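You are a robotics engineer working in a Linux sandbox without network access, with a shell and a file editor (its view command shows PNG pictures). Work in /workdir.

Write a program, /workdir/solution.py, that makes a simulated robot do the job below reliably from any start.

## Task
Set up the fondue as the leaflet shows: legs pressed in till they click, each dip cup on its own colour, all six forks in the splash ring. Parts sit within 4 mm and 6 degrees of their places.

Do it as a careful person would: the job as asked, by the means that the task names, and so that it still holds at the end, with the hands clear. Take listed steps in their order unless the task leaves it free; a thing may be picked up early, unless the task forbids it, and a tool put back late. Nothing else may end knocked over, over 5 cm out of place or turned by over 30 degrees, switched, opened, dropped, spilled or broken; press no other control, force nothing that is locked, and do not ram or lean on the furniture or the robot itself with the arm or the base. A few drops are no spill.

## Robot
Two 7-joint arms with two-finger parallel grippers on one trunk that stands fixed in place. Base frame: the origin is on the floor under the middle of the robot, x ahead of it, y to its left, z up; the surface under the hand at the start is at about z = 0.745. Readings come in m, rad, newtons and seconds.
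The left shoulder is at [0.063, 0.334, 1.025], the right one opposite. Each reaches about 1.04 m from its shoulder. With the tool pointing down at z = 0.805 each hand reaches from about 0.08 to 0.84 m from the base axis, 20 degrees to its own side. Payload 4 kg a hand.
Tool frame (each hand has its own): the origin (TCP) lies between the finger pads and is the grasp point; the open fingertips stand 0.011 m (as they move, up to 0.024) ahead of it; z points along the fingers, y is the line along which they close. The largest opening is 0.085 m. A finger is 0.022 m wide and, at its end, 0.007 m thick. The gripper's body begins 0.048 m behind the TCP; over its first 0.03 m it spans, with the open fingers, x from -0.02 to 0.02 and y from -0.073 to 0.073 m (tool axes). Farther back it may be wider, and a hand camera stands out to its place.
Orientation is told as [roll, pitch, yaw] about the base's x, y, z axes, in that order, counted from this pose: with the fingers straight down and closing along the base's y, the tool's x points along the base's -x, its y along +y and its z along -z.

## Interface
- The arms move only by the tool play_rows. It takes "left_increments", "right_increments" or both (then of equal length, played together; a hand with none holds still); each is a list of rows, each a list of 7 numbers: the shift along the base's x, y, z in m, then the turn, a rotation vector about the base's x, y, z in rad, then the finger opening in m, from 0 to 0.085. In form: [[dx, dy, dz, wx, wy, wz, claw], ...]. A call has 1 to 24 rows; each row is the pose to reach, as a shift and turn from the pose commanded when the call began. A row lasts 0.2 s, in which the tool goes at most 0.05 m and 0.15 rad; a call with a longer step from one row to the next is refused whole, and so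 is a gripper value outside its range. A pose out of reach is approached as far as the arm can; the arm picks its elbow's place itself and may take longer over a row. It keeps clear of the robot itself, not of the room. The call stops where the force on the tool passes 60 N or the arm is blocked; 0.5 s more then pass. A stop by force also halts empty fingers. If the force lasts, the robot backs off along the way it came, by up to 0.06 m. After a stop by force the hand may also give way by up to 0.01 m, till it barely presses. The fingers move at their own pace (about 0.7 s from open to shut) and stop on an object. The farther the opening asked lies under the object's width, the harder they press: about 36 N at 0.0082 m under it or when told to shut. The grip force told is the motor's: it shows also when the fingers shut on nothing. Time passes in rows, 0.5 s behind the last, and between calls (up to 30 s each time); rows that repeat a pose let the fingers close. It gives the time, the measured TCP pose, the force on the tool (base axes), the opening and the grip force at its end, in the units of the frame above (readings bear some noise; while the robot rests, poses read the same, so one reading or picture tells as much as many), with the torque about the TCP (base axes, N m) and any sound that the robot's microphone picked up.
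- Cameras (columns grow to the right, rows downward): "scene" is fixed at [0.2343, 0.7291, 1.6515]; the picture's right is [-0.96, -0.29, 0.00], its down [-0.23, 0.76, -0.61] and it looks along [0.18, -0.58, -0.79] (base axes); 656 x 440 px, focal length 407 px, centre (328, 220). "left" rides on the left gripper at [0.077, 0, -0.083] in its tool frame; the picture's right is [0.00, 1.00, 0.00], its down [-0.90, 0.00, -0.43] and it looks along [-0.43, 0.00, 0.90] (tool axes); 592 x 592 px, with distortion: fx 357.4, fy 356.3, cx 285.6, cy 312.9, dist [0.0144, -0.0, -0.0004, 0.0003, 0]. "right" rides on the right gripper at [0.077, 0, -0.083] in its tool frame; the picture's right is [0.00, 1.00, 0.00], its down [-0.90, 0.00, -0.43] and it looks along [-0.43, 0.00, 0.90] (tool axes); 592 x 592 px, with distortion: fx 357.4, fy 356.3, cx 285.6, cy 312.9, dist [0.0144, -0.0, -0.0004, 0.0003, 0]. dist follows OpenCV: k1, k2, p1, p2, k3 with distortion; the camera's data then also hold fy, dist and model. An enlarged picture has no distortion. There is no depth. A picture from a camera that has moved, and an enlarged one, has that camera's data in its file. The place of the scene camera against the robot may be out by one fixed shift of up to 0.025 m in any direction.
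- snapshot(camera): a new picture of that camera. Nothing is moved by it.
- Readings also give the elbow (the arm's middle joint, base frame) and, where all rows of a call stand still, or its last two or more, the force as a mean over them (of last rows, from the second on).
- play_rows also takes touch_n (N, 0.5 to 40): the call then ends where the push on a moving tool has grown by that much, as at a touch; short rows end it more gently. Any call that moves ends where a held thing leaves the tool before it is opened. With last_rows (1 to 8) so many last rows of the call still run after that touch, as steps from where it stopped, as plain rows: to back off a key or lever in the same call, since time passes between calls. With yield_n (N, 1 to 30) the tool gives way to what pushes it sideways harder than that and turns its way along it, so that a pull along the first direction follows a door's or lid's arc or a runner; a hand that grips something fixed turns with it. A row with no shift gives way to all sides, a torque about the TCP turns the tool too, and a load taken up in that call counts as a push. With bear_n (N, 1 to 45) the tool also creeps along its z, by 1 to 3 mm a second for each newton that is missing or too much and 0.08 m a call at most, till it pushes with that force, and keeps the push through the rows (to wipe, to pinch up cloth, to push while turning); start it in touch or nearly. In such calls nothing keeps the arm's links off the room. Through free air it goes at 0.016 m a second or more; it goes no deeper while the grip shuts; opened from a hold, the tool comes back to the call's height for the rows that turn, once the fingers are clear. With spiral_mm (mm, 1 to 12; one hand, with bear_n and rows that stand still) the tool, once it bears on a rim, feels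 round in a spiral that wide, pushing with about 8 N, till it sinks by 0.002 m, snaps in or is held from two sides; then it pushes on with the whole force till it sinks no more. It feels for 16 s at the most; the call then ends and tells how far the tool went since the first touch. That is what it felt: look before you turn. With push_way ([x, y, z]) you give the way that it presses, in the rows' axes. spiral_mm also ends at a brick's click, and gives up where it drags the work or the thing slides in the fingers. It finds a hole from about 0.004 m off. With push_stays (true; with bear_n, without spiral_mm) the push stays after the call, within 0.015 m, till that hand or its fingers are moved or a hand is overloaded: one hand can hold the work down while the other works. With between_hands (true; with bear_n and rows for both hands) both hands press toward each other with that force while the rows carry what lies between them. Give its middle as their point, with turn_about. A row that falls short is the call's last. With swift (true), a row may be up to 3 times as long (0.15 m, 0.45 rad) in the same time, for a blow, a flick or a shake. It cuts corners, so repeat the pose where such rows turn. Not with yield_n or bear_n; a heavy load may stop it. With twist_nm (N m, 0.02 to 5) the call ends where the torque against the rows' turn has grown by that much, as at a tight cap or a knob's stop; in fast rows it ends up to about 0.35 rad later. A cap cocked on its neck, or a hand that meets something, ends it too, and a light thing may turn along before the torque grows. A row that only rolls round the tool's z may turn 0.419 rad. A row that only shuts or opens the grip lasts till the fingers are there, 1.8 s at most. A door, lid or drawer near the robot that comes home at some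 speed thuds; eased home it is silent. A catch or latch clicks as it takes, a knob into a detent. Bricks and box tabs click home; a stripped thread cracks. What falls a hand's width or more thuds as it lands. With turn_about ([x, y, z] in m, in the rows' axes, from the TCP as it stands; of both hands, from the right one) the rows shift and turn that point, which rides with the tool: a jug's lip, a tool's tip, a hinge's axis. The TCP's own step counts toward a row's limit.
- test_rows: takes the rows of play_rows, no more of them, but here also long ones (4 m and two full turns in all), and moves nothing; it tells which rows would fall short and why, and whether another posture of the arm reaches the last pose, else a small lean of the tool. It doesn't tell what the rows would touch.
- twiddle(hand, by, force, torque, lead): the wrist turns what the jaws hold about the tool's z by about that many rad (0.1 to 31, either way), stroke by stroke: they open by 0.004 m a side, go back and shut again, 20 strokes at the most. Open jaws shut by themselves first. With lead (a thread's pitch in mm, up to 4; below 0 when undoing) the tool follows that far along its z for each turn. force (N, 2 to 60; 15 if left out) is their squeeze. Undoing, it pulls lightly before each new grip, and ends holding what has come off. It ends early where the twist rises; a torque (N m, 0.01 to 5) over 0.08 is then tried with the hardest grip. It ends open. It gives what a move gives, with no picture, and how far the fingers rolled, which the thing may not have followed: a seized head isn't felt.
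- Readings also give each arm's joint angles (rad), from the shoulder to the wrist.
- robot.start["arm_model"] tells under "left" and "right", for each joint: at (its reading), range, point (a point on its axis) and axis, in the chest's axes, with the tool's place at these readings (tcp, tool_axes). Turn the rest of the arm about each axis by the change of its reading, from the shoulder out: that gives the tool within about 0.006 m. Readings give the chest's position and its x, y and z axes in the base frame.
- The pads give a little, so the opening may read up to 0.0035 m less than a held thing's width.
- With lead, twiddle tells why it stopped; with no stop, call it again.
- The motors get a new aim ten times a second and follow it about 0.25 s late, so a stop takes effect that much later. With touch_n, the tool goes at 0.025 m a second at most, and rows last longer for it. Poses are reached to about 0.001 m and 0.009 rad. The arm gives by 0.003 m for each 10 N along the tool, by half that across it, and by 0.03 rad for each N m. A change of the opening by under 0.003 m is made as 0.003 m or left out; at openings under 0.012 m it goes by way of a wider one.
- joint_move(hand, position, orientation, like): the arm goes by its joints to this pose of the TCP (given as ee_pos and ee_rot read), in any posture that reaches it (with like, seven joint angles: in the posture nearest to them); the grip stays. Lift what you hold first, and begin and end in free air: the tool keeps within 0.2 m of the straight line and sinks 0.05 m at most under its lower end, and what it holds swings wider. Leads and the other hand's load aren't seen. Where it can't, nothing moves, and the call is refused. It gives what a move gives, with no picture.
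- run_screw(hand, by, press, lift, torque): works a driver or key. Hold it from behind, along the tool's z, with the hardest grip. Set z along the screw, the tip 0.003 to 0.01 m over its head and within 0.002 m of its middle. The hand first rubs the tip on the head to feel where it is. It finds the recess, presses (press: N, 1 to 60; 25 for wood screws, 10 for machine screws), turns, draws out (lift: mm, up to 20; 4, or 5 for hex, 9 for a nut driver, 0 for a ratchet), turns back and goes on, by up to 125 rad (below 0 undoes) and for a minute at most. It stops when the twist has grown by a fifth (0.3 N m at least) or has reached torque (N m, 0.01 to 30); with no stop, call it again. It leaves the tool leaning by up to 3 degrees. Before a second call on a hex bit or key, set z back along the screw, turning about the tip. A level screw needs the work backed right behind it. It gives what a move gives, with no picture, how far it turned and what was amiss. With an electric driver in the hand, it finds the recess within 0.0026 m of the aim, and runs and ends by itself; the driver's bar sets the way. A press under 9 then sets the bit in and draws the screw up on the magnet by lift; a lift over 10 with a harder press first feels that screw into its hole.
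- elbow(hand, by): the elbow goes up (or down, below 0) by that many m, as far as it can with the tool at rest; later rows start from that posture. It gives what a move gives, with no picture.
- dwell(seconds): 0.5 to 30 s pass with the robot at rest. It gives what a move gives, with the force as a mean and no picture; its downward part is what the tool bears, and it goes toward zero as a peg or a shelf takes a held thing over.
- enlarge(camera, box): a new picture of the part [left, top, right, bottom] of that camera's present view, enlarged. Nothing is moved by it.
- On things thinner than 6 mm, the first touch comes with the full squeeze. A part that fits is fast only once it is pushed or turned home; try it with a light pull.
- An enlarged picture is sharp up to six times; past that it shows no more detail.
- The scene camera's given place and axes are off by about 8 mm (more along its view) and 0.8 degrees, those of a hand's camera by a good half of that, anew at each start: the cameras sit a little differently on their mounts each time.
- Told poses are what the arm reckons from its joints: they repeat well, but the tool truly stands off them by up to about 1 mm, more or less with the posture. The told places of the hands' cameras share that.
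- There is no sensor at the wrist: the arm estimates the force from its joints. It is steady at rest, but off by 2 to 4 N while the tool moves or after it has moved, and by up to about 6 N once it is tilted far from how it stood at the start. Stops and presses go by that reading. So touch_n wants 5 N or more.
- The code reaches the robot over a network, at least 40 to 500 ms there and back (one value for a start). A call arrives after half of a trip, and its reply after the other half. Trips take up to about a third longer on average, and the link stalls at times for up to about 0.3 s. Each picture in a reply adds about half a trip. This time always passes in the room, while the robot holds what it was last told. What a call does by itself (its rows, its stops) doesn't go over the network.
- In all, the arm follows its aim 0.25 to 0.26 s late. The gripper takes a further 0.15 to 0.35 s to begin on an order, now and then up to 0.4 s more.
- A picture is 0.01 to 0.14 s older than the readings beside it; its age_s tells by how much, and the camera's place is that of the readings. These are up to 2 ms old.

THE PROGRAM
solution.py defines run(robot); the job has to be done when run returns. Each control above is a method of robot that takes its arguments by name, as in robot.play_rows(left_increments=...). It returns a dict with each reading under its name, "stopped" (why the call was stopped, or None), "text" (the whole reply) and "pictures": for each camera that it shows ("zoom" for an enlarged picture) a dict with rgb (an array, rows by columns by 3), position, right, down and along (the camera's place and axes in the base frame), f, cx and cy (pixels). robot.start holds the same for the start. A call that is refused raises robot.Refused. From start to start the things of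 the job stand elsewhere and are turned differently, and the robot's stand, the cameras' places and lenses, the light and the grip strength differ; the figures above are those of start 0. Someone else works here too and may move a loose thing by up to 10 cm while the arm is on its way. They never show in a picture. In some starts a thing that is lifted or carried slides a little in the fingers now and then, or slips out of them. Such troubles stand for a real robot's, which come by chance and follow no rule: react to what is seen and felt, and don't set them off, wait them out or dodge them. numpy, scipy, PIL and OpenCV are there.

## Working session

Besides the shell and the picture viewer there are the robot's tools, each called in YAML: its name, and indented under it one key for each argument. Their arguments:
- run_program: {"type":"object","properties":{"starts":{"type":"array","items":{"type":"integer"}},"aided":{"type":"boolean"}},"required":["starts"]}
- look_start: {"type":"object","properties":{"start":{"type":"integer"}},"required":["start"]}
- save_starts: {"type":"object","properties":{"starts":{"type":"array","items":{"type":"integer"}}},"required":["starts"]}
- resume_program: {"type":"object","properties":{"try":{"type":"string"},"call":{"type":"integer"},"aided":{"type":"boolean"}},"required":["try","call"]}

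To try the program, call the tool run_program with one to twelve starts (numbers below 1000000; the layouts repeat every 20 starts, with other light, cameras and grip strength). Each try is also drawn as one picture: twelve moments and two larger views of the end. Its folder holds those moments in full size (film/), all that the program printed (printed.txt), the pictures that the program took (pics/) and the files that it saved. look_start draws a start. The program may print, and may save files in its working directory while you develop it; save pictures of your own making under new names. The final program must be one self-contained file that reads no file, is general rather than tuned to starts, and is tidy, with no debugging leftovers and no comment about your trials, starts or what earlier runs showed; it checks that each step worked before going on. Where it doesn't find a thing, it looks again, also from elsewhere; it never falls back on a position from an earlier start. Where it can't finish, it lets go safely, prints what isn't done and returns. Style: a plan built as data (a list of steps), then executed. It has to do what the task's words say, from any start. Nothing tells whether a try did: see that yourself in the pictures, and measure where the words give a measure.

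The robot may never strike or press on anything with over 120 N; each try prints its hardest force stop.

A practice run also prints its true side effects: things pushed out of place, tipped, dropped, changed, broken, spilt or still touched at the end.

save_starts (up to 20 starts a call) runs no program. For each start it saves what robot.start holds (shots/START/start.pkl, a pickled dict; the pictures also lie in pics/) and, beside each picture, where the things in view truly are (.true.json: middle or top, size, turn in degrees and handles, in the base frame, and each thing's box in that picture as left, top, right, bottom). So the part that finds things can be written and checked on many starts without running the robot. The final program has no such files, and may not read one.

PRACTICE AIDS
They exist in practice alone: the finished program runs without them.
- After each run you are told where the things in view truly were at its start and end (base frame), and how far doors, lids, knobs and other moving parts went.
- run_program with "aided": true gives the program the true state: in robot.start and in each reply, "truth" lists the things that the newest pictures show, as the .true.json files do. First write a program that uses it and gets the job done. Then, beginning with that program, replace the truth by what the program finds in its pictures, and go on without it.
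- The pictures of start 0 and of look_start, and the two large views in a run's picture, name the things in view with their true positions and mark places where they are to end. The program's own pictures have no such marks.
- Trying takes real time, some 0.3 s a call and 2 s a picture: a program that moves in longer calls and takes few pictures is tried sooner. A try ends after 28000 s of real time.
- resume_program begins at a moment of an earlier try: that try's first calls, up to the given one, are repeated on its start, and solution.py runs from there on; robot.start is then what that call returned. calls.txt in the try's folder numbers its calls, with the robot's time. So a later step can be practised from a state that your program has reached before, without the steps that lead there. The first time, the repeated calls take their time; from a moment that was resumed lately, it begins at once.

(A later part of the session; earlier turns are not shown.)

```bash
cd /workdir; cat dev/p1*.py dev/p2*.py
```

```text
"""Set up the fondue set as its leaflet shows.

The hand cameras are first calibrated on the board and the table is surveyed. Each part
is then found by fitting its known edges to the pictures, measured again in the hand,
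lowered into its seat by feel and checked by eye.
"""
from collections import Counter
from copy import copy
from dataclasses import dataclass, field, replace
from functools import lru_cache
from itertools import permutations, product

import cv2
import numpy as np
from numpy.linalg import inv as inverse
from scipy.ndimage import gaussian_filter, maximum_filter
from scipy.optimize import least_squares
from scipy.spatial.transform import Rotation

MM = 0.001
DEG = np.pi / 180
UP = np.array([0.0, 0.0, 1.0])
TABLE = 0.745


class Failed(Exception):
    """A step did not work out."""


# ---------------------------------------------------------------- poses (4 x 4 matrices)

def frame(position=(0, 0, 0), axes=np.eye(3)):
    pose = np.eye(4)
    pose[:3, :3], pose[:3, 3] = axes, position
    return pose


def turn(vector):
    return Rotation.from_rotvec(vector).as_matrix()


def upright(x, y, z, yaw=0.0):
    c, s = np.cos(yaw), np.sin(yaw)
    return frame((x, y, z), [[c, -s, 0], [s, c, 0], [0, 0, 1]])


def raised(pose, height):
    return frame((0, 0, height)) @ pose


def carry(pose, points):
    return np.asarray(points) @ pose[:3, :3].T + pose[:3, 3]


def nudge(pose, change, pivot):
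    """Shift a pose by change[:3] and turn it by change[3:] about the pivot frame's origin and axes."""
    return pivot @ frame(change[:3], turn(change[3:])) @ inverse(pivot) @ pose


def difference(pose, start):
    """The shift and the rotation vector that lead from start to pose."""
    return pose[:3, 3] - start[:3, 3], Rotation.from_matrix(pose[:3, :3] @ start[:3, :3].T).as_rotvec()


def gap(a, b):
    return np.linalg.norm(a[:2, 3] - b[:2, 3])


def yaw_of(pose):
    return np.arctan2(pose[1, 0], pose[0, 0])


def tilt_of(pose):
    return np.arccos(np.clip(pose[2, 2], -1, 1))


def wrap(angle, period=2 * np.pi):
    return (angle + period / 2) % period - period / 2


def unit(vectors):
    return vectors / np.maximum(np.linalg.norm(vectors, axis=-1, keepdims=True), 1e-12)


def around(count, radius, first=0.0):
    angles = first + 2 * np.pi * np.arange(count) / count
    return list(zip(radius * np.cos(angles), radius * np.sin(angles)))


def turns(count):
    return [upright(0, 0, 0, 2 * np.pi * index / count) for index in range(count)]


# ---------------------------------------------------------------- the hand

FINGERS_DOWN = np.diag([-1.0, 1.0, -1.0])
CAMERA = frame((0.077, 0, -0.083), unit(np.array([[0, 1, 0], [-0.903, 0, -0.43], [-0.43, 0, 0.903]])).T)
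WIDEST = 0.085


def hand_axes(yaw, lean=0.0):
    """Fingers down, turned by yaw, then leant about their closing line toward the camera's side."""
    return turn(yaw * UP) @ turn((0, -lean, 0)) @ FINGERS_DOWN


def fingertip(opening):
    """How far the fingertips stand ahead of the TCP: they swing on links."""
    link = 0.0575
    return link * np.sqrt(1 - (opening / 2 / link - 0.1) ** 2) - 0.0332


def finger_blocks(opening):
    """Convex blocks round the two fingers and their links, as points in the tool frame."""
    pad, tip = opening / 2, fingertip(opening)
    finger = [(0.011, pad, pad + 0.007, tip), (0.011, pad, pad + 0.012, tip - 0.008),
              (0.011, pad, pad + 0.016, tip - 0.022), (0.011, pad, pad + 0.019, tip - 0.038)]
    links = [(0.014, pad + 0.006, pad + 0.022, tip - 0.028), (0.020, pad, pad + 0.036, tip - 0.048),
             (0.020, 0.004, 0.070, -0.066)]
    return [np.array([(sx * x, side * y, z) for x, inner, outer, z in slices
                      for y in (inner, outer) for sx in (-1, 0, 1)])
            for slices in (finger, links) for side in (-1, 1)]


@lru_cache(maxsize=None)
def hand_points(opening):
    """Points on the outside of the fingers, the gripper's body, the wrist and the camera."""
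    body = [(x, y, z) for z in np.arange(-0.08, -0.35, -0.03) for x, y in around(8, 0.045)]
    camera = [(x, y, z) for x, z in ((0.058, -0.072), (0.092, -0.062), (0.105, -0.09)) for y in (-0.02, 0, 0.02)]
    return np.vstack(finger_blocks(opening) + [body, camera])


# ---------------------------------------------------------------- the parts

# Which arc of a circle shows: its middle against the eye's side, and half its length from above and from below.
WHOLE, NEAR, FAR = (0, np.pi, np.pi), (0, 1.35, 1.35), (np.pi, 1.35, 1.35)
TOP, BOTTOM, MOUTH, BASE = (0, np.pi, 1.5), (0, 1.5, np.pi), (0, np.pi, 0), (0, 0, np.pi)


@dataclass
class Shape:
    """The edges by which a thing is seen, in mm, in its own frame (origin under its axis)."""
    circles: list = field(default_factory=list)  # x, y, z, radius, the arc that shows
    rods: list = field(default_factory=list)     # one end, other end, radius (two if it tapers)
    lines: list = field(default_factory=list)    # one end, other end

    @property
    def round(self):
        """The edges that look the same however the thing is turned."""
        return Shape([circle for circle in self.circles if circle[:2] == (0, 0)],
                     [rod for rod in self.rods if rod[0][:2] == (0, 0)])

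    @property
    def marks(self):
        """The edges that tell how the thing is turned."""
        return Shape([circle for circle in self.circles if circle[:2] != (0, 0)],
                     [rod for rod in self.rods if rod[0][:2] != (0, 0)], self.lines)

    def outline(self, eyes, density=1.0):
        """Edge points and their directions (eyes x points x 3) as seen from each eye; no direction if hidden."""
        eyes = np.atleast_2d(eyes) / MM
        points, ways = [], []
        for x, y, z, radius, (middle, above, below) in self.circles:
            count = max(6, int(density * min(16 + 1.6 * radius, 90) * (1 if max(above, below) > 2 else 0.5)))
            bearing = np.arctan2(eyes[:, 1:2] - y, eyes[:, :1] - x) + middle
            spread = np.where(eyes[:, 2:] > z, above, below)
            angles = bearing + spread * np.linspace(-1, 1, count) * (1 - 1 / count)
            cos, sin = np.cos(angles), np.sin(angles)
            points.append(np.stack([x + radius * cos, y + radius * sin, z + 0 * cos], -1))
            ways.append(np.stack([-sin, cos, 0 * cos], -1) * (spread[..., None] > 0))
        for start, end, *radii in self.rods + [(*line, 0) for line in self.lines]:
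            axis = np.subtract(end, start)
            count = max(3, int(density * min(np.linalg.norm(axis) / 2.5, 30)))
            middle, radius = np.linspace(start, end, count), np.linspace(radii[0], radii[-1], count)[:, None]
            side = unit(np.cross(axis, eyes - start))[:, None]
            for sign in (-1, 1) if radii[0] else (1,):
                points.append(middle + sign * radius * side)
                ways.append(np.broadcast_to(unit(axis + sign * (radii[-1] - radii[0]) * side), points[-1].shape))
        return np.concatenate(points, 1) * MM, np.concatenate(ways, 1)


@dataclass(frozen=True, eq=False)
class Kind:
    """A kind of part. Lengths are in mm, in the part's own frame."""
    shape: Shape
    bulk: list               # upright cylinders that enclose it: x, y, radius, bottom, top
    folds: int = 0           # in how many turns about its axis it looks the same; 0 if round
    dark: bool = False
    skin: tuple = (0, 0)     # radius and height of a circle that shows its colour
    width: float = 0         # across the grip
    grip: tuple = (0, 0)     # the lowest and highest level that the pads cover
    wall: float = 0          # radius of the wall that is pinched; 0 if it is taken across its middle
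    bearings: tuple = tuple(range(0, 360, 15))  # where a finger may stand, in degrees
    level: float = 0         # how high above the table it stands before the job
    holder: tuple = ()       # radius and height of what it then stands in
    entry: float = 13        # how far it sinks into its seat
    in_hand: Shape = None    # its edges as the hand that holds it sees them, if they differ
    all_round: Shape = None  # its edges from any side, should it fall
    holds: tuple = ()        # levels at which it can then be taken, each with its width there
    lies_at: float = 90      # its tilt when it lies on its side, in degrees

    @property
    def top(self):
        return max(cylinder[4] for cylinder in self.bulk) * MM

    @property
    def core(self):
        return self.bulk[0][2] * MM

    @property
    def middle(self):
        return frame((0, 0, np.mean(self.bulk[0][3:]) * MM))

    @property
    def radius(self):
        return max(np.hypot(x, y) + radius for x, y, radius, _, _ in self.bulk) * MM

    def blocks(self):
        return [MM * np.array([(x + dx, y + dy, z) for dx, dy in around(16, radius) for z in (bottom, top)])
                for x, y, radius, bottom, top in self.bulk]


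def rims(*circles):
    return [(0, 0, *circle) for circle in circles]


def sides(*rods):
    return [((0, 0, bottom), (0, 0, top), *radii) for bottom, top, *radii in rods]


BOARD_TOP = 21
LEG_SHOULDER = 68
CUP_SEATS = [(122, 50), (-122, 50), (122, -50), (-122, -50)]
LEG_SEATS = around(3, 76, 90 * DEG)
SLEEVES = around(6, 46)
HOLLOWS = [(0, 0, 29.7)] + [(x, y, 22.7) for x, y in CUP_SEATS] + [(x, y, 7.3) for x, y in LEG_SEATS]

HOLLOW = Shape(rims((BOARD_TOP, 22.7, WHOLE)))
BOARD = Kind(
    Shape([(x, y, BOARD_TOP, radius, WHOLE) for x, y, radius in HOLLOWS],
          lines=[((-148, y, BOARD_TOP), (148, y, BOARD_TOP)) for y in (-98, 98)]
          + [((x, -86, BOARD_TOP), (x, 86, BOARD_TOP)) for x in (-160, 160)]),
    bulk=[(x, y, 30, 0, BOARD_TOP) for x in np.linspace(-134, 134, 9) for y in np.linspace(-72, 72, 5)], folds=1)
BURNER = Kind(
    Shape(rims((33.6, 28.9, WHOLE), (32.7, 25.7, FAR), (34, 26.2, NEAR))),
    bulk=[(0, 0, 29, 0, 34)], skin=(27.6, 33.7), width=58, grip=(18, 34), holds=((22, 58), (12, 58)),
    all_round=Shape(rims((33.6, 28.9, TOP), (33.4, 26, MOUTH), (0.3, 28.7, BOTTOM)), sides((3, 31, 28.9))))
REGULATOR = Kind(
    Shape(rims((10, 29, FAR), (8, 29, NEAR), (20.6, 11.4, WHOLE), (20.6, 13.6, FAR))
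          + [(x, y, 10.1, 2.95, WHOLE) for x, y in around(12, 21.6)]),
    bulk=[(0, 0, 29, 0, 10), (0, 0, 14, 10, 21)], folds=12, dark=True, skin=(27, 10),
    width=27.5, grip=(11.8, 21), entry=7, holds=((6, 58),),
    all_round=Shape(rims((10, 29, TOP), (0, 29, BOTTOM), (20.6, 13.6, MOUTH), (20.6, 11.4, MOUTH), (0, 11.4, BASE))))
LEG = Kind(
    Shape(rims((68, 6.9, WHOLE), (68, 3.5, NEAR), (80, 1.5, WHOLE)), sides((15, 66, 6.9), (69.5, 76, 3.5))),
    bulk=[(0, 0, 7, 0, 68), (0, 0, 3.5, 68, 80)], dark=True, skin=(0, 45),
    width=14, grip=(38, 68), level=4, holder=(30, 15.5), holds=((52, 14), (34, 14), (14, 14)),
    in_hand=Shape(rims((68, 6.9, NEAR), (68, 3.5, NEAR), (80, 1.5, WHOLE), (2, 6.9, NEAR)),
                  sides((4, 34, 6.8), (69.5, 76, 3.5))),
    all_round=Shape(rims((68, 6.9, TOP), (1, 6.6, BOTTOM), (80, 1.5, TOP)), sides((4, 66, 6.9), (69.5, 76, 3.5))))
CUP = Kind(
    Shape(rims((40.2, 26.95, WHOLE), (40.2, 23.45, WHOLE))),
    bulk=[(0, 0, 27, 0, 40)], skin=(25.2, 40.2), width=53, grip=(25, 40), holds=((30, 52), (12, 45)), lies_at=83,
    all_round=Shape(rims((40.2, 26.95, TOP), (40.2, 23.45, MOUTH), (0, 21.7, BOTTOM)),
                    sides((2, 14, 21.9), (18, 38, 22.4, 26.5))))
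POT_RING = Kind(
    Shape(rims((11.2, 60.1, FAR), (0.5, 60.1, NEAR), (0, 52, FAR), (9.8, 52, NEAR))
          + [(x, y, z, radius, half) for x, y in LEG_SEATS
             for z, radius, half in ((11.3, 9.5, FAR), (0, 9.5, NEAR), (11.3, 5.6, WHOLE))]),
    bulk=[(0, 0, 60, 0, 12)] + [(x, y, 9.5, 0, 12) for x, y in LEG_SEATS], folds=3, dark=True, skin=(57, 11.3),
    width=8.5, grip=(2, 12), wall=56, bearings=tuple(lug + off for lug in (90, 210, 330) for off in (35, 60, 85)))
POT = Kind(
    Shape(rims((84.5, 63.7, WHOLE), (84.5, 66.5, WHOLE)),
          rods=[((92, 0, 63.4), (138, 0, 63.4), 10.9)] + 3 * [((70, 0, 63.4), (81, 0, 63.4), 6.9)],
          lines=2 * [((82, -4, 70), (82, 4, 70))]),
    bulk=[(0, 0, 67, 0, 85)] + [(x, 0, 13, 51, 74) for x in range(80, 140, 14)], folds=1, skin=(65.2, 84.5),
    width=4.5, grip=(53, 85), wall=65.5, bearings=tuple(range(30, 331, 15)), entry=8)
SPLASH_RING = Kind(
    Shape(rims((10, 68, WHOLE), (22.8, 25.75, WHOLE), (22.8, 28.3, FAR))
          + [(x, y, z, radius, WHOLE) for x, y in SLEEVES for z, radius in ((17.2, 4.5), (18.7, 5.9))]),
    bulk=[(0, 0, 68, 0, 10), (0, 0, 29, 10, 23)], folds=6, skin=(60, 10), width=57, grip=(12, 23),
    bearings=tuple(range(30, 360, 60)), entry=8)
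FORK = Kind(
    Shape(rims((170, 5, WHOLE), (80, 6.3, NEAR)), sides((84, 162, 6.7))),
    bulk=[(0, 0, 7, 78, 170), (0, 0, 3.5, 0, 78)], dark=True, skin=(0, 130),
    width=14, grip=(143, 170), level=12, holder=(34, 92), entry=78, holds=((145, 14), (120, 14), (95, 14), (50, 3.5)),
    in_hand=Shape(rims((170, 5, WHOLE), (80, 6.3, NEAR), (66.6, 3.4, NEAR)), sides((84, 135, 6.7), (24, 60, 1.72))),
    all_round=Shape(rims((170, 5, TOP), (80, 6.3, BOTTOM)), sides((84, 162, 6.7), (68, 78, 3.4), (24, 64, 1.72))))
LEAFLET = Shape(lines=[((0, -205, 5), (0, 205, 5)), ((48, -195, 88), (48, 195, 88))]
                + [((0, y, 5), (140, y, 247)) for y in (-210.5, 210.5)])
```

```bash
cd /workdir; cat dev/p3*.py dev/p4*.py
```

```text
# ---------------------------------------------------------------- seeing

FULL = 10000
FAINT_MARKS = 0.1


def told_camera(picture):
    left, _, right = np.linalg.svd(np.array([picture["right"], picture["down"], picture["along"]]).T)
    return frame(picture["position"], left @ right)


class View:
    """A picture from a hand's camera, with the pose of that hand."""

    def __init__(self, picture, tool, mount, opening):
        self.picture, self.tool, self.camera = picture, tool, tool @ mount
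        self.focal = np.array([picture["f"], picture.get("fy", picture["f"])])
        self.centre = np.array([picture["cx"], picture["cy"]])
        image = picture["rgb"].astype(np.float32)
        self.size = image.shape[1::-1]
        if "dist" in picture:
            lens = np.array([[self.focal[0], 0, self.centre[0]], [0, self.focal[1], self.centre[1]], [0, 0, 1]])
            maps = cv2.initUndistortRectifyMap(lens, np.asarray(picture["dist"]), None, lens, self.size, cv2.CV_32FC1)
            image = cv2.remap(image, *maps, cv2.INTER_CUBIC, borderMode=cv2.BORDER_REPLICATE)
        self.image = cv2.GaussianBlur(image, (0, 0), 0.7)
        self.faint = 2.0 + 0.035 * float(np.percentile(self.image, 70))
        self.clear = np.ones(image.shape[:2], np.uint8)
        self.hide([carry(tool, block) for block in finger_blocks(opening)])

    def project(self, points, pose=np.eye(4)):
        seen = carry(inverse(self.camera) @ pose, points)
        return self.centre + self.focal * seen[..., :2] / np.maximum(seen[..., 2:], 0.01)

    def pixel_size(self, point):
        return max(carry(inverse(self.camera), point)[2], 0.05) / self.focal[0]

    def hide(self, blocks):
        """Leave out what lies behind these convex blocks."""
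        self.slopes = {}
        for block in blocks:
            hull = cv2.convexHull(np.clip(self.project(block), -9999, 9999).astype(np.int32))
            cv2.fillConvexPoly(self.clear, hull, 0)
            cv2.polylines(self.clear, [hull], True, 0, 7)

    def without(self, blocks):
        view = copy(self)
        view.clear = self.clear.copy()
        view.hide(blocks)
        return view

    @staticmethod
    def sample(image, pixels):
        return cv2.remap(image, pixels.astype(np.float32), None, cv2.INTER_LINEAR)

    def shows(self, pixels):
        return self.sample(self.clear, pixels.reshape(1, -1, 2)).reshape(pixels.shape[:-1]) > 0

    def colours(self, points):
        """The colours at those of the points that are in sight."""
        pixels = self.project(points).reshape(-1, 2)
        return self.sample(self.image, pixels[None])[0][self.shows(pixels)]

    def slope(self, blur):
        """The edges' direction as a doubled angle, near FULL in length where they are plain, and the mask."""
        if blur not in self.slopes:
            smooth = cv2.GaussianBlur(self.image, (0, 0), blur)
            scale = 2.5 * np.hypot(blur, 1) / 8
            dx, dy = (cv2.Sobel(smooth, cv2.CV_32F, *order, scale=scale) for order in ((1, 0), (0, 1)))
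            xx, yy, xy = (dx * dx).mean(2), (dy * dy).mean(2), (dx * dy).mean(2)
            weight = self.clear / (xx + yy + (2 * self.faint) ** 2)
            self.slopes[blur] = (FULL * np.dstack([(yy - xx) * weight, -2 * xy * weight, self.clear])).astype(np.int16)
        return self.slopes[blur]

    def match(self, shape, poses, slack, density=0.5):
        """How well the shape's edges lie on edges of the picture, and how much of it shows, at each pose."""
        poses = (inverse(self.camera) @ poses).astype(np.float32)
        depth = np.clip(np.median(poses[:, 2, 3]), 0.08, 0.6)
        slope = self.slope(2 ** (np.clip(round(1.5 * np.log2(slack * self.focal[0] / depth)), -1, 6) / 1.5))
        score, share = np.zeros((2, len(poses)))
        for first in range(0, len(poses), 2000):
            chunk = slice(first, first + 2000)
            axes, origins = poses[chunk, :3, :3].transpose(0, 2, 1), poses[chunk, None, :3, 3]
            points, ways = shape.outline(-(origins @ poses[chunk, :3, :3])[:, 0], density)
            points, ways = points.astype(np.float32) @ axes + origins, ways.astype(np.float32) @ axes
            rays = points[..., :2] / np.maximum(points[..., 2:], 0.01)
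            du, dv = np.moveaxis(ways[..., :2] - rays * ways[..., 2:], -1, 0)
            found = self.sample(slope, self.centre + self.focal * rays)
            agree = (found[..., 0] * (du * du - dv * dv) + found[..., 1] * 2 * du * dv) / (du * du + dv * dv + 1e-9)
            score[chunk], share[chunk] = agree.mean(1), (found[..., 2] * (du != 0)).mean(1)
        return score / FULL, share / FULL

    def edges(self, shape, pose, reach):
        """Look for an edge across each point of the shape's outline, within reach (m) of it.

        Gives the points in sight, the edges' pixels and normals, and which of them are plain.
        """
        points, ways = (part[0] for part in shape.outline(carry(inverse(pose), self.camera[:3, 3])))
        pixels = self.project(points, pose)
        along = unit(self.project(points + 1e-4 * ways, pose) - pixels)
        across = along[:, ::-1] * (1, -1)
        span = np.ceil(2 * max(1.0, reach / self.pixel_size(carry(pose, points.mean(0))))) / 2
        steps = np.arange(-span - 1, span + 1.1, 0.5)
        line = pixels[:, None] + across[:, None] * steps[:, None]
        profile = np.mean([self.sample(self.image, line + side * along[:, None]) for side in (-1.2, 0, 1.2)], 0)
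        change = np.sqrt(np.mean((profile[:, 2:] - profile[:, :-2]) ** 2, 2))
        before, middle, after = change[:, :-2], change[:, 1:-1], change[:, 2:]
        peaks = middle * (middle >= before) * (middle >= after) / (1 + (steps[2:-2] / span) ** 2)
        rows, best = np.arange(len(points)), peaks.argmax(1)
        before, middle, after = before[rows, best], middle[rows, best], after[rows, best]
        offset = steps[best + 2] + 0.25 * (before - after) / np.minimum(before - 2 * middle + after, -1e-6)
        plain = (peaks[rows, best] > 0) & (middle > 0.3 * self.faint)
        shown = self.shows(line[:, [0, -1]]).all(1) & ways.any(1)
        return points[shown], (pixels + across * offset[:, None])[shown], across[shown], plain[shown]


def matches(views, shape, poses, slack, density=0.5):
    """The mean agreement over all that the views show of the shape, at each pose."""
    score, share = np.sum([view.match(shape, poses, slack, density) for view in views], 0)
    return score / np.maximum(share, 0.6)


def adjust(views, shape, pose_at, spread, reaches):
    """Find the numbers x that lay the shape, at pose_at(x), on the edges in the views.

    spread tells how far from zero each number is expected to lie. Gives x and the share of
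    the outline in sight that lies on an edge.
    """
    x, spread = np.zeros(len(spread)), np.asarray(spread, float)
    for reach in reaches:
        pose = pose_at(x)
        sights = [(view, *view.edges(shape, pose, reach)) for view in views]
        if sum(plain.sum() for *_, plain in sights) < 12:
            return x, 0.0
        fine = np.concatenate([np.full(plain.sum(), max(0.35, 0.25 * reach / view.pixel_size(pose[:3, 3])))
                               for view, *_, plain in sights])

        def misses(x):
            pose = pose_at(x)
            return np.concatenate([((view.project(points, pose) - found) * across).sum(1)[plain]
                                   for view, points, found, across, plain in sights]) / fine

        start, miss = x, misses(x)
        slopes = np.array([(misses(x + 1e-5 * step) - miss) * 1e5 for step in np.eye(len(x))]).T * spread
        for _ in range(6):
            weighted = slopes.T * 0.25 / (1 + (miss + slopes @ ((x - start) / spread)) ** 2)
            x = start - spread * np.linalg.solve(weighted @ slopes + np.eye(len(x)), weighted @ miss + start / spread)
    return x, float((np.abs(misses(x)) < 2).sum() / max(sum(len(plain) for *_, plain in sights), 30))


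def fit(views, shape, pose, spread, pivot=None, reaches=(1.2 * MM, 0.7 * MM, 0.4 * MM, 0.4 * MM)):
    """Refine a pose by shifts and turns in the pivot frame. Gives it with its support."""
    pivot = frame(pose[:3, 3]) if pivot is None else pivot
    change, support = adjust(views, shape, lambda x: nudge(pose, x, pivot), spread, reaches)
    return nudge(pose, change, pivot), support


def better_fit(views, shape, expected, found, *limits):
    """The fit that starts from the expected pose, unless the one from the found pose is plainly better."""
    first, second = (fit(views, shape, start, *limits) for start in (expected, found))
    return second if second[1] > first[1] + 0.05 else first


def variants(pose, pivot, spans, steps):
    """The pose nudged by every point of a grid: plus and minus spans, in steps."""
    ticks = [step * np.arange(-round(span / step), round(span / step) + 1) for span, step in zip(spans, steps)]
    changes = np.stack(np.meshgrid(*ticks, indexing="ij"), -1).reshape(-1, 6)
    moves = np.tile(np.eye(4), (len(changes), 1, 1))
    moves[:, :3, :3], moves[:, :3, 3] = turn(changes[:, 3:]), changes[:, :3]
    return pivot @ moves @ (inverse(pivot) @ pose)


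def best_near(views, shape, pose, spans, steps, pivot=None):
    poses = variants(pose, frame(pose[:3, 3]) if pivot is None else pivot, spans, steps)
    scores = matches(views, shape, poses, 0.6 * steps[0])
    return poses[scores.argmax()], scores.max()


def slide_to(views, shape, pose, span, step):
    return best_near(views, shape, pose, (span, span, 0, 0, 0, 0), (step, step, 1, 1, 1, 1))


def turn_to(views, kind, pose, span, slack):
    """The pose turned so that its marks fit best; unchanged if no turn is plainly better."""
    marks = kind.shape.marks
    turned, score = best_near(views, marks, pose, (0, 0, 0, 0, 0, span), (slack, 1, 1, 1, 1, slack / kind.radius))
    return turned if score > max(FAINT_MARKS, matches(views, marks, pose[None], 0.6 * slack)[0] + 0.03) else pose


def likely_places(views, shape, box, level, count):
    """The upright poses in the box (x0, x1, y0, y1) where a round shape matches best."""
    step = 3 * MM
    x, y = np.meshgrid(np.arange(box[0], box[1], step), np.arange(box[2], box[3], step), indexing="ij")
    poses = np.tile(upright(0, 0, level), (x.size, 1, 1))
    poses[:, 0, 3], poses[:, 1, 3] = x.ravel(), y.ravel()
    score, share = np.zeros((2, x.size))
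    middle = shape.outline(UP)[0].mean((0, 1))
    for view in views:
        places = poses[:, :3, 3] + middle
        pixels = view.project(places)
        steep = unit(view.camera[:3, 3] - places)[:, 2] > 0.55
        near = steep & (np.abs(pixels - np.divide(view.size, 2)) < np.multiply(view.size, 0.52)).all(1)
        if near.any():
            more, shown = view.match(shape, poses[near], 0.5 * step, 0.3)
            score[near] += more
            share[near] += shown
    score = (score / (share + 0.3)).reshape(x.shape)
    peaks = np.flatnonzero((score == maximum_filter(score, 9)) & (score > 0.1))
    return poses[peaks[np.argsort(-score.ravel()[peaks])[:count]]]


# ---------------------------------------------------------------- the arms

UPPER_ARM, FOREARM, WRIST = 0.4208, 0.3143, 0.3095
EASY_JOINTS = np.array([(-2.0, 2.0), (-0.7, 1.8), (-1, 1), (0.3, 2.48), (-1.9, 1.9), (0.15, 1.98), (-2.8, 2.9)])
HALF_TURN = np.diag([-1.0, -1.0, 1.0])


def spin_and_bend(spin, bend):
    cs, ss, cb, sb = np.cos(spin), np.sin(spin), np.cos(bend), np.sin(bend)
    return np.array([[cs * cb, -ss, cs * sb], [ss * cb, cs, ss * sb], [-sb, 0, cb]])


class Arm:
    """One arm with its gripper and camera. side is 1 for the left one and -1 for the right."""

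    def __init__(self, robot, readings, name, side):
        self.robot, self.readings, self.name, self.side = robot, readings, name, side
        self.shoulder = np.array([0.06, 0.33 * side, 1.025])
        self.aim, self.opening, self.mount = self.pose, WIDEST, CAMERA
        seen_from = told_camera(robot.start["pictures"][name]) @ inverse(CAMERA)
        self.camera_offset = seen_from[:3, 3] - self.pose[:3, 3]

    @property
    def pose(self):
        axes = Rotation.from_euler("xyz", self.readings[self.name + "_ee_rot"]).as_matrix()
        return frame(self.readings[self.name + "_ee_pos"], axes @ FINGERS_DOWN)

    @property
    def width(self):
        return self.readings[self.name + "_gripper_width"]

    @property
    def heard_click(self):
        return "snap" in self.readings["text"]

    def posture(self, pose):
        """The joint angles that reach the pose with the elbow straight up, clear of the wall."""
        x, y, z = pose[:3, 3] - WRIST * pose[:3, 2] - self.shoulder
        heading = np.arctan2(y, x)
        bend = (x * x + y * y + z * z - UPPER_ARM ** 2 - FOREARM ** 2) / (2 * UPPER_ARM * FOREARM)
        elbow = np.arccos(np.clip(bend, -1, 1))
        lift = np.arctan2(np.hypot(x, y), z) - np.arctan2(FOREARM * np.sin(elbow), UPPER_ARM + FOREARM * np.cos(elbow))
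        wrist = spin_and_bend(heading, lift + elbow).T @ pose[:3, :3] @ HALF_TURN
        return np.array([-self.side * heading, lift, 0, elbow, self.side * np.arctan2(wrist[1, 2], wrist[0, 2]),
                         np.arccos(np.clip(wrist[2, 2], -1, 1)), self.side * np.arctan2(wrist[2, 1], -wrist[2, 0])])

    def tool_at(self, joints):
        upper = spin_and_bend(-self.side * joints[0], joints[1])
        fore = upper @ spin_and_bend(0, joints[3])
        axes = fore @ spin_and_bend(self.side * joints[4], joints[5]) @ spin_and_bend(self.side * joints[6] + np.pi, 0)
        return frame(self.shoulder + UPPER_ARM * upper[:, 2] + FOREARM * fore[:, 2] + WRIST * axes[:, 2], axes)

    def ease(self, pose):
        """How far (rad) the joints stay from their limits at the pose; below 0 if it is out of reach."""
        joints = self.posture(pose)
        return min((joints - EASY_JOINTS[:, 0]).min(), (EASY_JOINTS[:, 1] - joints).min())

    def within_reach(self, pose):
        """The pose, moved level toward or away from the shoulder till the arm reaches it."""
        outward = unit((pose[:3, 3] - self.shoulder) * (1, 1, 0))
        for shift in sorted(np.arange(-0.3, 0.15, 0.01), key=abs):
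            if self.ease(frame(shift * outward) @ pose) >= 0:
                return frame(shift * outward) @ pose
        return None

    def facing(self, x, y, z, twist=0.4):
        """A pose with the fingers down, turned by twist from the one whose camera looks along the arm."""
        heading = np.arctan2(y - self.shoulder[1], x - self.shoulder[0])
        return self.within_reach(frame((x, y, z), hand_axes(heading + self.side * twist)))

    def swing_path(self, start, goal):
        first, last = self.posture(start), self.posture(goal)
        return [self.tool_at(joints) for joints in np.linspace(first, last, 3 + int(np.abs(last - first).max() / 0.05))]

    def swing(self, goal):
        """Go to the goal by the joints."""
        angles = Rotation.from_matrix(goal[:3, :3] @ FINGERS_DOWN).as_euler("xyz")
        try:
            self.readings.update(self.robot.joint_move(
                hand=self.name, position=goal[:3, 3].tolist(), orientation=angles.tolist(),
                like=self.posture(goal).tolist()))
        except self.robot.Refused:
            return self.move(goal)
        return self.arrived(goal)

    def move(self, goal, step=0.04, **feel):
        """Go straight to the goal in rows of that length. Tells whether it got there."""
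        shift, rotation = difference(goal, self.aim)
        count = int(np.ceil(max(np.linalg.norm(shift) / step, np.linalg.norm(rotation) / 0.1, 1)))
        for done in range(0, count, 24):
            rows = [[*(shift * row / count), *(rotation * row / count), self.opening]
                    for row in range(1, min(count - done, 24) + 1)]
            self.readings.update(self.robot.play_rows(**{self.name + "_increments": np.array(rows).tolist()}, **feel))
            if self.readings["stopped"]:
                break
        return self.arrived(goal)

    def arrived(self, goal):
        there = not self.readings["stopped"] and np.linalg.norm(self.pose[:3, 3] - goal[:3, 3]) < 4 * MM
        self.aim = goal if there else self.pose
        return there

    def feel_in(self):
        """From a touch on the rim, feel round for the way in."""
        self.readings.update(self.robot.play_rows(**{self.name + "_increments": [[0, 0, 0, 0, 0, 0, self.opening]] * 4},
                                                  bear_n=10, spiral_mm=4, push_way=[0, 0, -1]))
        self.aim = self.pose

    def grip(self, opening):
        self.opening = min(opening, WIDEST)
        self.move(self.aim)

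    def release(self, opening):
        """Open the fingers; the arm then stays where it is, however hard it pressed."""
        self.grip(opening)
        self.aim = self.pose

    def view_of(self, picture):
        tool = frame(-self.camera_offset) @ told_camera(picture) @ inverse(CAMERA)
        return View(picture, tool, self.mount, self.width)

    def look(self):
        return self.view_of(self.robot.snapshot(camera=self.name)["pictures"][self.name])

    def look_closely(self, view, points):
        """An enlarged view of the points, given the plain view from where the hand stands."""
        pixels = np.clip(view.project(points), 0, view.size)
        side = int(np.clip(np.ptp(pixels, axis=0).max() + 24, 100, min(view.size)))
        corner = np.clip((pixels.min(0) + pixels.max(0) - side) / 2, 0, np.subtract(view.size, side)).astype(int)
        box = [*corner.tolist(), *(corner + side).tolist()]
        return self.view_of(self.robot.enlarge(camera=self.name, box=box)["pictures"]["zoom"])
```

```bash
cd /workdir; cat dev/p5_*.py dev/p5b*.py
```

```text
# ---------------------------------------------------------------- finding things

SURE = 0.35
AHEAD = (0.15, 0.85, -0.45, 0.55)
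ON_TABLE = (3 * MM, 3 * MM, 1e-5, 1e-5, 1e-5, 0.03)
ANY_WAY = (4 * MM, 4 * MM, 6 * MM, 0.012, 0.012, 0.02)
TINTS = {"white": (-0.15, 0.27), "blue": (-0.45, 0.65), "yellow": (0.05, -0.55), "green": (-0.52, -0.14)}
WIDE_REACHES = (3 * MM, 2 * MM, 1.5 * MM, 1 * MM, 0.7 * MM, 0.5 * MM)


@dataclass(eq=False)
class Thing:
    kind: Kind
    pose: np.ndarray
    colour: str = ""
    sureness: float = 1.0

    @property
    def sort(self):
        return self.kind, self.colour

    @property
    def middle(self):
        return (self.pose @ self.kind.middle)[:3, 3]

    @property
    def fallen(self):
        return tilt_of(self.pose) > 10 * DEG

    def blocks(self):
        return [carry(self.pose, block) for block in self.kind.blocks()]

    def blocks_before(self, points, eye):
        """Those of its blocks that stand between the eye and some of the points."""
        x, y, z = carry(inverse(self.pose), np.linspace(points, eye, 100)).transpose(2, 0, 1) / MM
        return [block for block, (cx, cy, radius, bottom, top) in zip(self.blocks(), self.kind.bulk)
                if ((np.hypot(x - cx, y - cy) < radius - 1.5) & (bottom + 1.5 < z) & (z < top - 1.5)).any()]

    def cylinders(self):
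        """x, y, radius and top of upright cylinders that enclose it."""
        ends = [(carry(self.pose, MM * np.array([(x, y, bottom), (x, y, top)])), radius * MM)
                for x, y, radius, bottom, top in self.kind.bulk]
        return [(*axis[:, :2].mean(0), radius + np.linalg.norm(np.ptp(axis[:, :2], axis=0)) / 2,
                 axis[:, 2].max() + radius * np.sin(tilt_of(self.pose))) for axis, radius in ends]


def apparent_board(view, guess):
    """Where the board seems to stand in a view whose camera may sit some millimetres off."""
    pose, _ = best_near([view], BOARD.shape, guess, (15 * MM, 15 * MM, 12 * MM, 0, 0, 0.03),
                        (3 * MM, 3 * MM, 4 * MM, 1, 1, 0.015))
    return fit([view], BOARD.shape, pose, ANY_WAY, reaches=WIDE_REACHES)


def find_board(view):
    """The board's pose, from any two of its cup hollows; None if the view does not show it."""
    places = [pose[:2, 3] for pose in likely_places([view], HOLLOW, AHEAD, TABLE, 16)]
    guesses = []
    for (first, second), (seat, other) in product(permutations(places, 2), permutations(MM * np.array(CUP_SEATS), 2)):
        if abs(np.linalg.norm(second - first) / np.linalg.norm(other - seat) - 1) < 0.07:
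            yaw = np.arctan2(*(second - first)[::-1]) - np.arctan2(*(other - seat)[::-1])
            guesses.append(upright(*(first + second) / 2, TABLE, yaw) @ upright(*-(seat + other) / 2, 0))
    if not guesses:
        return None
    best = guesses[matches([view], BOARD.shape, np.array(guesses), 3 * MM).argmax()]
    pose, support = apparent_board(view, best)
    ways_round = np.array([pose, pose @ upright(0, 0, 0, np.pi)])
    pose = ways_round[matches([view], BOARD.shape, ways_round, 0.7 * MM, 1.0).argmax()]
    return upright(*pose[:2, 3], TABLE, yaw_of(pose)) if support > 0.5 else None


def calibrate(views, board):
    """The camera's true place on the hand and the board's pose, from views of the board."""
    outline = BOARD.shape.outline(UP, 0.3)[0][0]
    sights = []
    for view in views:
        pose, support = apparent_board(view, board)
        pixels = view.project(outline, pose)
        shown = view.shows(pixels)
        if support > 0.5 and shown.mean() > 0.3:
            sights.append((view, outline[shown], pixels[shown]))
    if len(sights) < 3:
        raise Failed("the board showed in too few views to calibrate the camera")
    spread = np.array([5 * MM, 5 * MM, 8 * MM, 0.01, 0.01, 0.01, 0.05, 0.05, 0.2])

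    def solved(x):
        return CAMERA @ frame(x[:3], turn(x[3:6])), board @ upright(*x[6:8], 0, x[8])

    def misses(x):
        mount, pose = solved(x)
        return np.concatenate([x / spread] + [
            (view.project(points, view.camera @ inverse(view.tool @ mount) @ pose) - pixels).ravel() / 2
            for view, points, pixels in sights])

    return solved(least_squares(misses, np.zeros(9), x_scale=spread, loss="soft_l1").x)


def find_leaflet(views, board):
    beyond = upright(board[0, 3] + 0.33, board[1, 3] + 0.02, TABLE)
    pose, _ = best_near(views, LEAFLET, beyond, (0.12, 0.15, 0, 0, 0, 0.1), (6 * MM, 10 * MM, 1, 1, 1, 0.025))
    return fit(views, LEAFLET, pose, ON_TABLE, reaches=(5 * MM, *WIDE_REACHES[:3]))[0]


def wood_round(place):
    return np.array([(*(place[:2] + spot), TABLE) for far in (0.05, 0.08, 0.11) for spot in around(24, far)])


def tint(views, pose, radius, height):
    """The colour on a circle (mm) against the wood round about: redness, blueness and lightness."""
    circle = carry(pose, MM * np.array([(x, y, height) for x, y in around(24, radius)]))
    samples = [(view.colours(circle), view.colours(wood_round(pose[:3, 3]))) for view in views]
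    ratios = [np.log((np.median(own, 0) + 4) / (np.median(beside, 0) + 4))
              for own, beside in samples if len(own) > 12 and len(beside) > 24]
    red, green, blue = np.median(ratios, 0) if ratios else (0, 0, 0)
    return np.array([red - green, blue - green, green])


def colour_of(shade):
    return min(TINTS, key=lambda name: np.linalg.norm(shade[:2] - TINTS[name]))


def agreement(views, shape, pose, slack=0.5 * MM):
    """How well the edges in sight agree with the shape, and how many times over it is in sight."""
    score, share = np.sum([view.match(shape, pose[None], slack, 1.0) for view in views], 0)[:, 0]
    return score / max(share, 0.05), share


def sureness_of(views, kind, pose, support):
    """From 0 to 1: how plainly the views show the part at this pose."""
    quality, share = agreement(views, kind.shape, pose)
    return (support + quality * min(1, share / 0.6)) / 2


def turned_so(views, kind, pose):
    """Whether the views show the part turned about its axis as the pose says."""
    return not kind.folds or matches(views, kind.shape.marks, pose[None], MM, 1.0)[0] > FAINT_MARKS


def locate(views, kind, pose, span, twist=0.0):
    """Find a standing part within span (m) and twist (rad) of a pose. Gives its pose and how sure that is."""
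    step = max(span / 6, 0.5 * MM)
    pose, _ = slide_to(views, kind.shape.round if twist > 0.2 else kind.shape, pose, span, step)
    if kind.folds and twist:
        pose = turn_to(views, kind, pose, min(twist, np.pi / kind.folds), MM)
    pose, support = fit(views, kind.shape, pose, ON_TABLE[:5] + (0.03 if kind.folds else 1e-5,))
    return pose, sureness_of(views, kind, pose, support)


def recognise(views, wanted, box, known):
    """The wanted parts (how many of each sort) that stand in the box, apart from the known things."""
    guesses = []
    for kind, count in Counter(kind for kind, _ in wanted.elements()).items():
        for pose in likely_places(views, kind.shape.round, box, TABLE + kind.level * MM, count + 8):
            seeing = [view for view in views if view.match(kind.shape, pose[None], MM)[1][0] > 0.3]
            if seeing:
                pose, sureness = locate(seeing, kind, pose, 3 * MM, np.pi)
                sureness *= 1 if len(seeing) > 1 else 0.65
                shade = tint(seeing, pose, *kind.skin)
                if sureness > SURE and turned_so(seeing, kind, pose) and (shade[2] < -0.6 or not kind.dark):
                    guesses.append(Thing(kind, pose, colour_of(shade) if kind is CUP else "", sureness))
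    found = []
    for thing in sorted(guesses, key=lambda thing: -thing.sureness):
        apart = all(gap(thing.pose, other.pose) > thing.kind.core + other.kind.core - 4 * MM for other in found + known)
        if apart and sum(other.sort == thing.sort for other in found) < wanted[thing.sort]:
            found.append(thing)
    return found


# ---------------------------------------------------------------- finding a part that has fallen

# The search for its pose narrows in rounds: slack (mm), poses kept, tries round each.
SEARCH_ROUNDS = ((3, 320, 80), (2.5, 80, 80), (2, 24, 150), (1.5, 12, 250), (1, 8, 400), (0.7, 4, 500))


def painted(view, sort, wood):
    """A mask of the pixels that have the colour of this sort of part, given points on the bare wood."""
    kind, colour = sort
    bare = view.colours(wood)
    if not len(bare):
        return np.zeros_like(view.clear)
    red, green, blue = np.moveaxis(np.log((view.image.clip(0) + 4) / (np.median(bare, 0) + 4)), 2, 0)
    tints = {**TINTS, "wood": (0, 0)}
    nearest = np.argmin([np.hypot(red - green - a, blue - green - b) for a, b in tints.values()], 0)
    named = {name: nearest == index for index, name in enumerate(tints)}
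    black = (named["wood"] | named["white"]) & (green < -0.75)
    return view.clear * (black if kind.dark else named[colour or "white"] & ~black)


def coloured_places(views, sort, box, count):
    """The points over the box (x0, x1, y0, y1) where the views agree on a lump of the part's colour and size."""
    step, size = 4 * MM, min(sort[0].core, 0.02)
    grid = np.moveaxis(np.mgrid[box[0]:box[1]:step, box[2]:box[3]:step, TABLE - step:TABLE + 0.125:step], 0, -1)
    seen, hits = np.zeros((2, *grid.shape[:3]), np.float32)
    for view in views:
        mask = painted(view, sort, grid[::5, ::5, 1])
        for level in range(2, grid.shape[2]):
            pixels = view.project(grid[:, :, level])
            seen[:, :, level] += view.sample(view.clear, pixels)
            hits[:, :, level] += view.sample(mask, pixels)
    solid = (hits / (seen + 0.7)) ** 3
    score = gaussian_filter(solid, 0.6 * size / step) - gaussian_filter(solid, 1.5 * size / step)
    peaks = np.flatnonzero(score == maximum_filter(score, 15))
    return list(grid.reshape(-1, 3)[peaks[np.argsort(-score.ravel()[peaks])[:count]]])


def tipped(kind, middle, yaw, tilt):
    """The part's pose with its middle at that point, tilted toward the yaw."""
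    return upright(*middle, yaw) @ frame(axes=turn((0, tilt, 0))) @ inverse(kind.middle)


def lowest(kind, poses):
    """The height of the part's lowest point."""
    slant = np.hypot(poses[..., 0, 2], poses[..., 1, 2])
    levels = [z * poses[..., 2, 2] - radius * slant for _, _, z, radius, _ in kind.all_round.circles]
    return poses[..., 2, 3] + MM * np.min(levels, 0)


def evidence(views, masks, kind, poses, slack):
    """How much speaks for each pose: edges where the part has them, and its colour in between."""
    _, _, radius, bottom, top = kind.bulk[0]
    body = MM * np.array([(x, y, z) for z in np.linspace(bottom + 4, top - 4, 5) for x, y in around(4, 0.7 * radius, z)])
    body = body @ poses[:, :3, :3].transpose(0, 2, 1) + poses[:, None, :3, 3]
    total = np.zeros(len(poses))
    for view, mask in zip(views, masks):
        score, share = view.match(kind.all_round, poses, slack, 0.35)
        pixels = view.project(body)
        coloured = view.sample(mask, pixels) - 0.6 * view.sample(view.clear, pixels)
        total += score - 0.25 * share + 0.4 * coloured.mean(1)
    return total


def however_it_lies(views, sort, place):
    """The part of this sort in the pose that best explains what the views show round a place."""
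    kind, colour = sort
    views = [view for view in views if view.shows(view.project(place + 0.03 * np.array([*np.eye(3), *-np.eye(3)]))).any()]
    masks = [painted(view, sort, wood_round(place)) for view in views]
    middle, lever = kind.middle, max(kind.core, np.ptp(kind.bulk[0][3:]) / 2 * MM)
    end_over_end = middle @ frame(axes=turn((np.pi, 0, 0))) @ inverse(middle)
    random = np.random.default_rng(0)
    poses = np.array([tipped(kind, place, yaw * DEG, tilt * DEG)
                      for tilt in (0, 30, 60, 83, 90, 120, 150, 180) for yaw in range(0, 360, 9)])
    for number, (slack, keep, count) in enumerate(SEARCH_ROUNDS):
        if number == 3:
            poses = np.vstack([poses[:keep // 2], poses[:keep // 2] @ end_over_end])
        spread = slack * MM * (1 if number else 2.5) * np.array([1, 1, np.sqrt(lever / kind.core)])
        jolts = np.tile(np.eye(4), (count, 1, 1))
        jolts[1:, :3, :3] = turn(random.normal(0, 0.6 * slack * MM / lever, (count - 1, 3)))
        jolts[1:, :3, 3] = random.normal(0, spread, (count - 1, 3))
        tries = poses[:keep, None] @ middle @ jolts @ inverse(middle)
        tries[..., 2, 3] += np.maximum(0, TABLE - lowest(kind, tries))
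        scores = evidence(views, masks, kind, tries.reshape(-1, 4, 4), slack * MM).reshape(keep, count)
        poses = tries[np.arange(keep), scores.argmax(1)][np.argsort(-scores.max(1))]
    pose, support = fit(views, kind.all_round, poses[0], (2 * MM, 2 * MM, 2 * MM, 0.05, 0.05, 1e-5), poses[0] @ middle)
    pose = tipped(kind, (pose @ middle)[:3, 3], np.arctan2(pose[1, 2], pose[0, 2]), tilt_of(pose))
    return Thing(kind, pose, colour, support)
```

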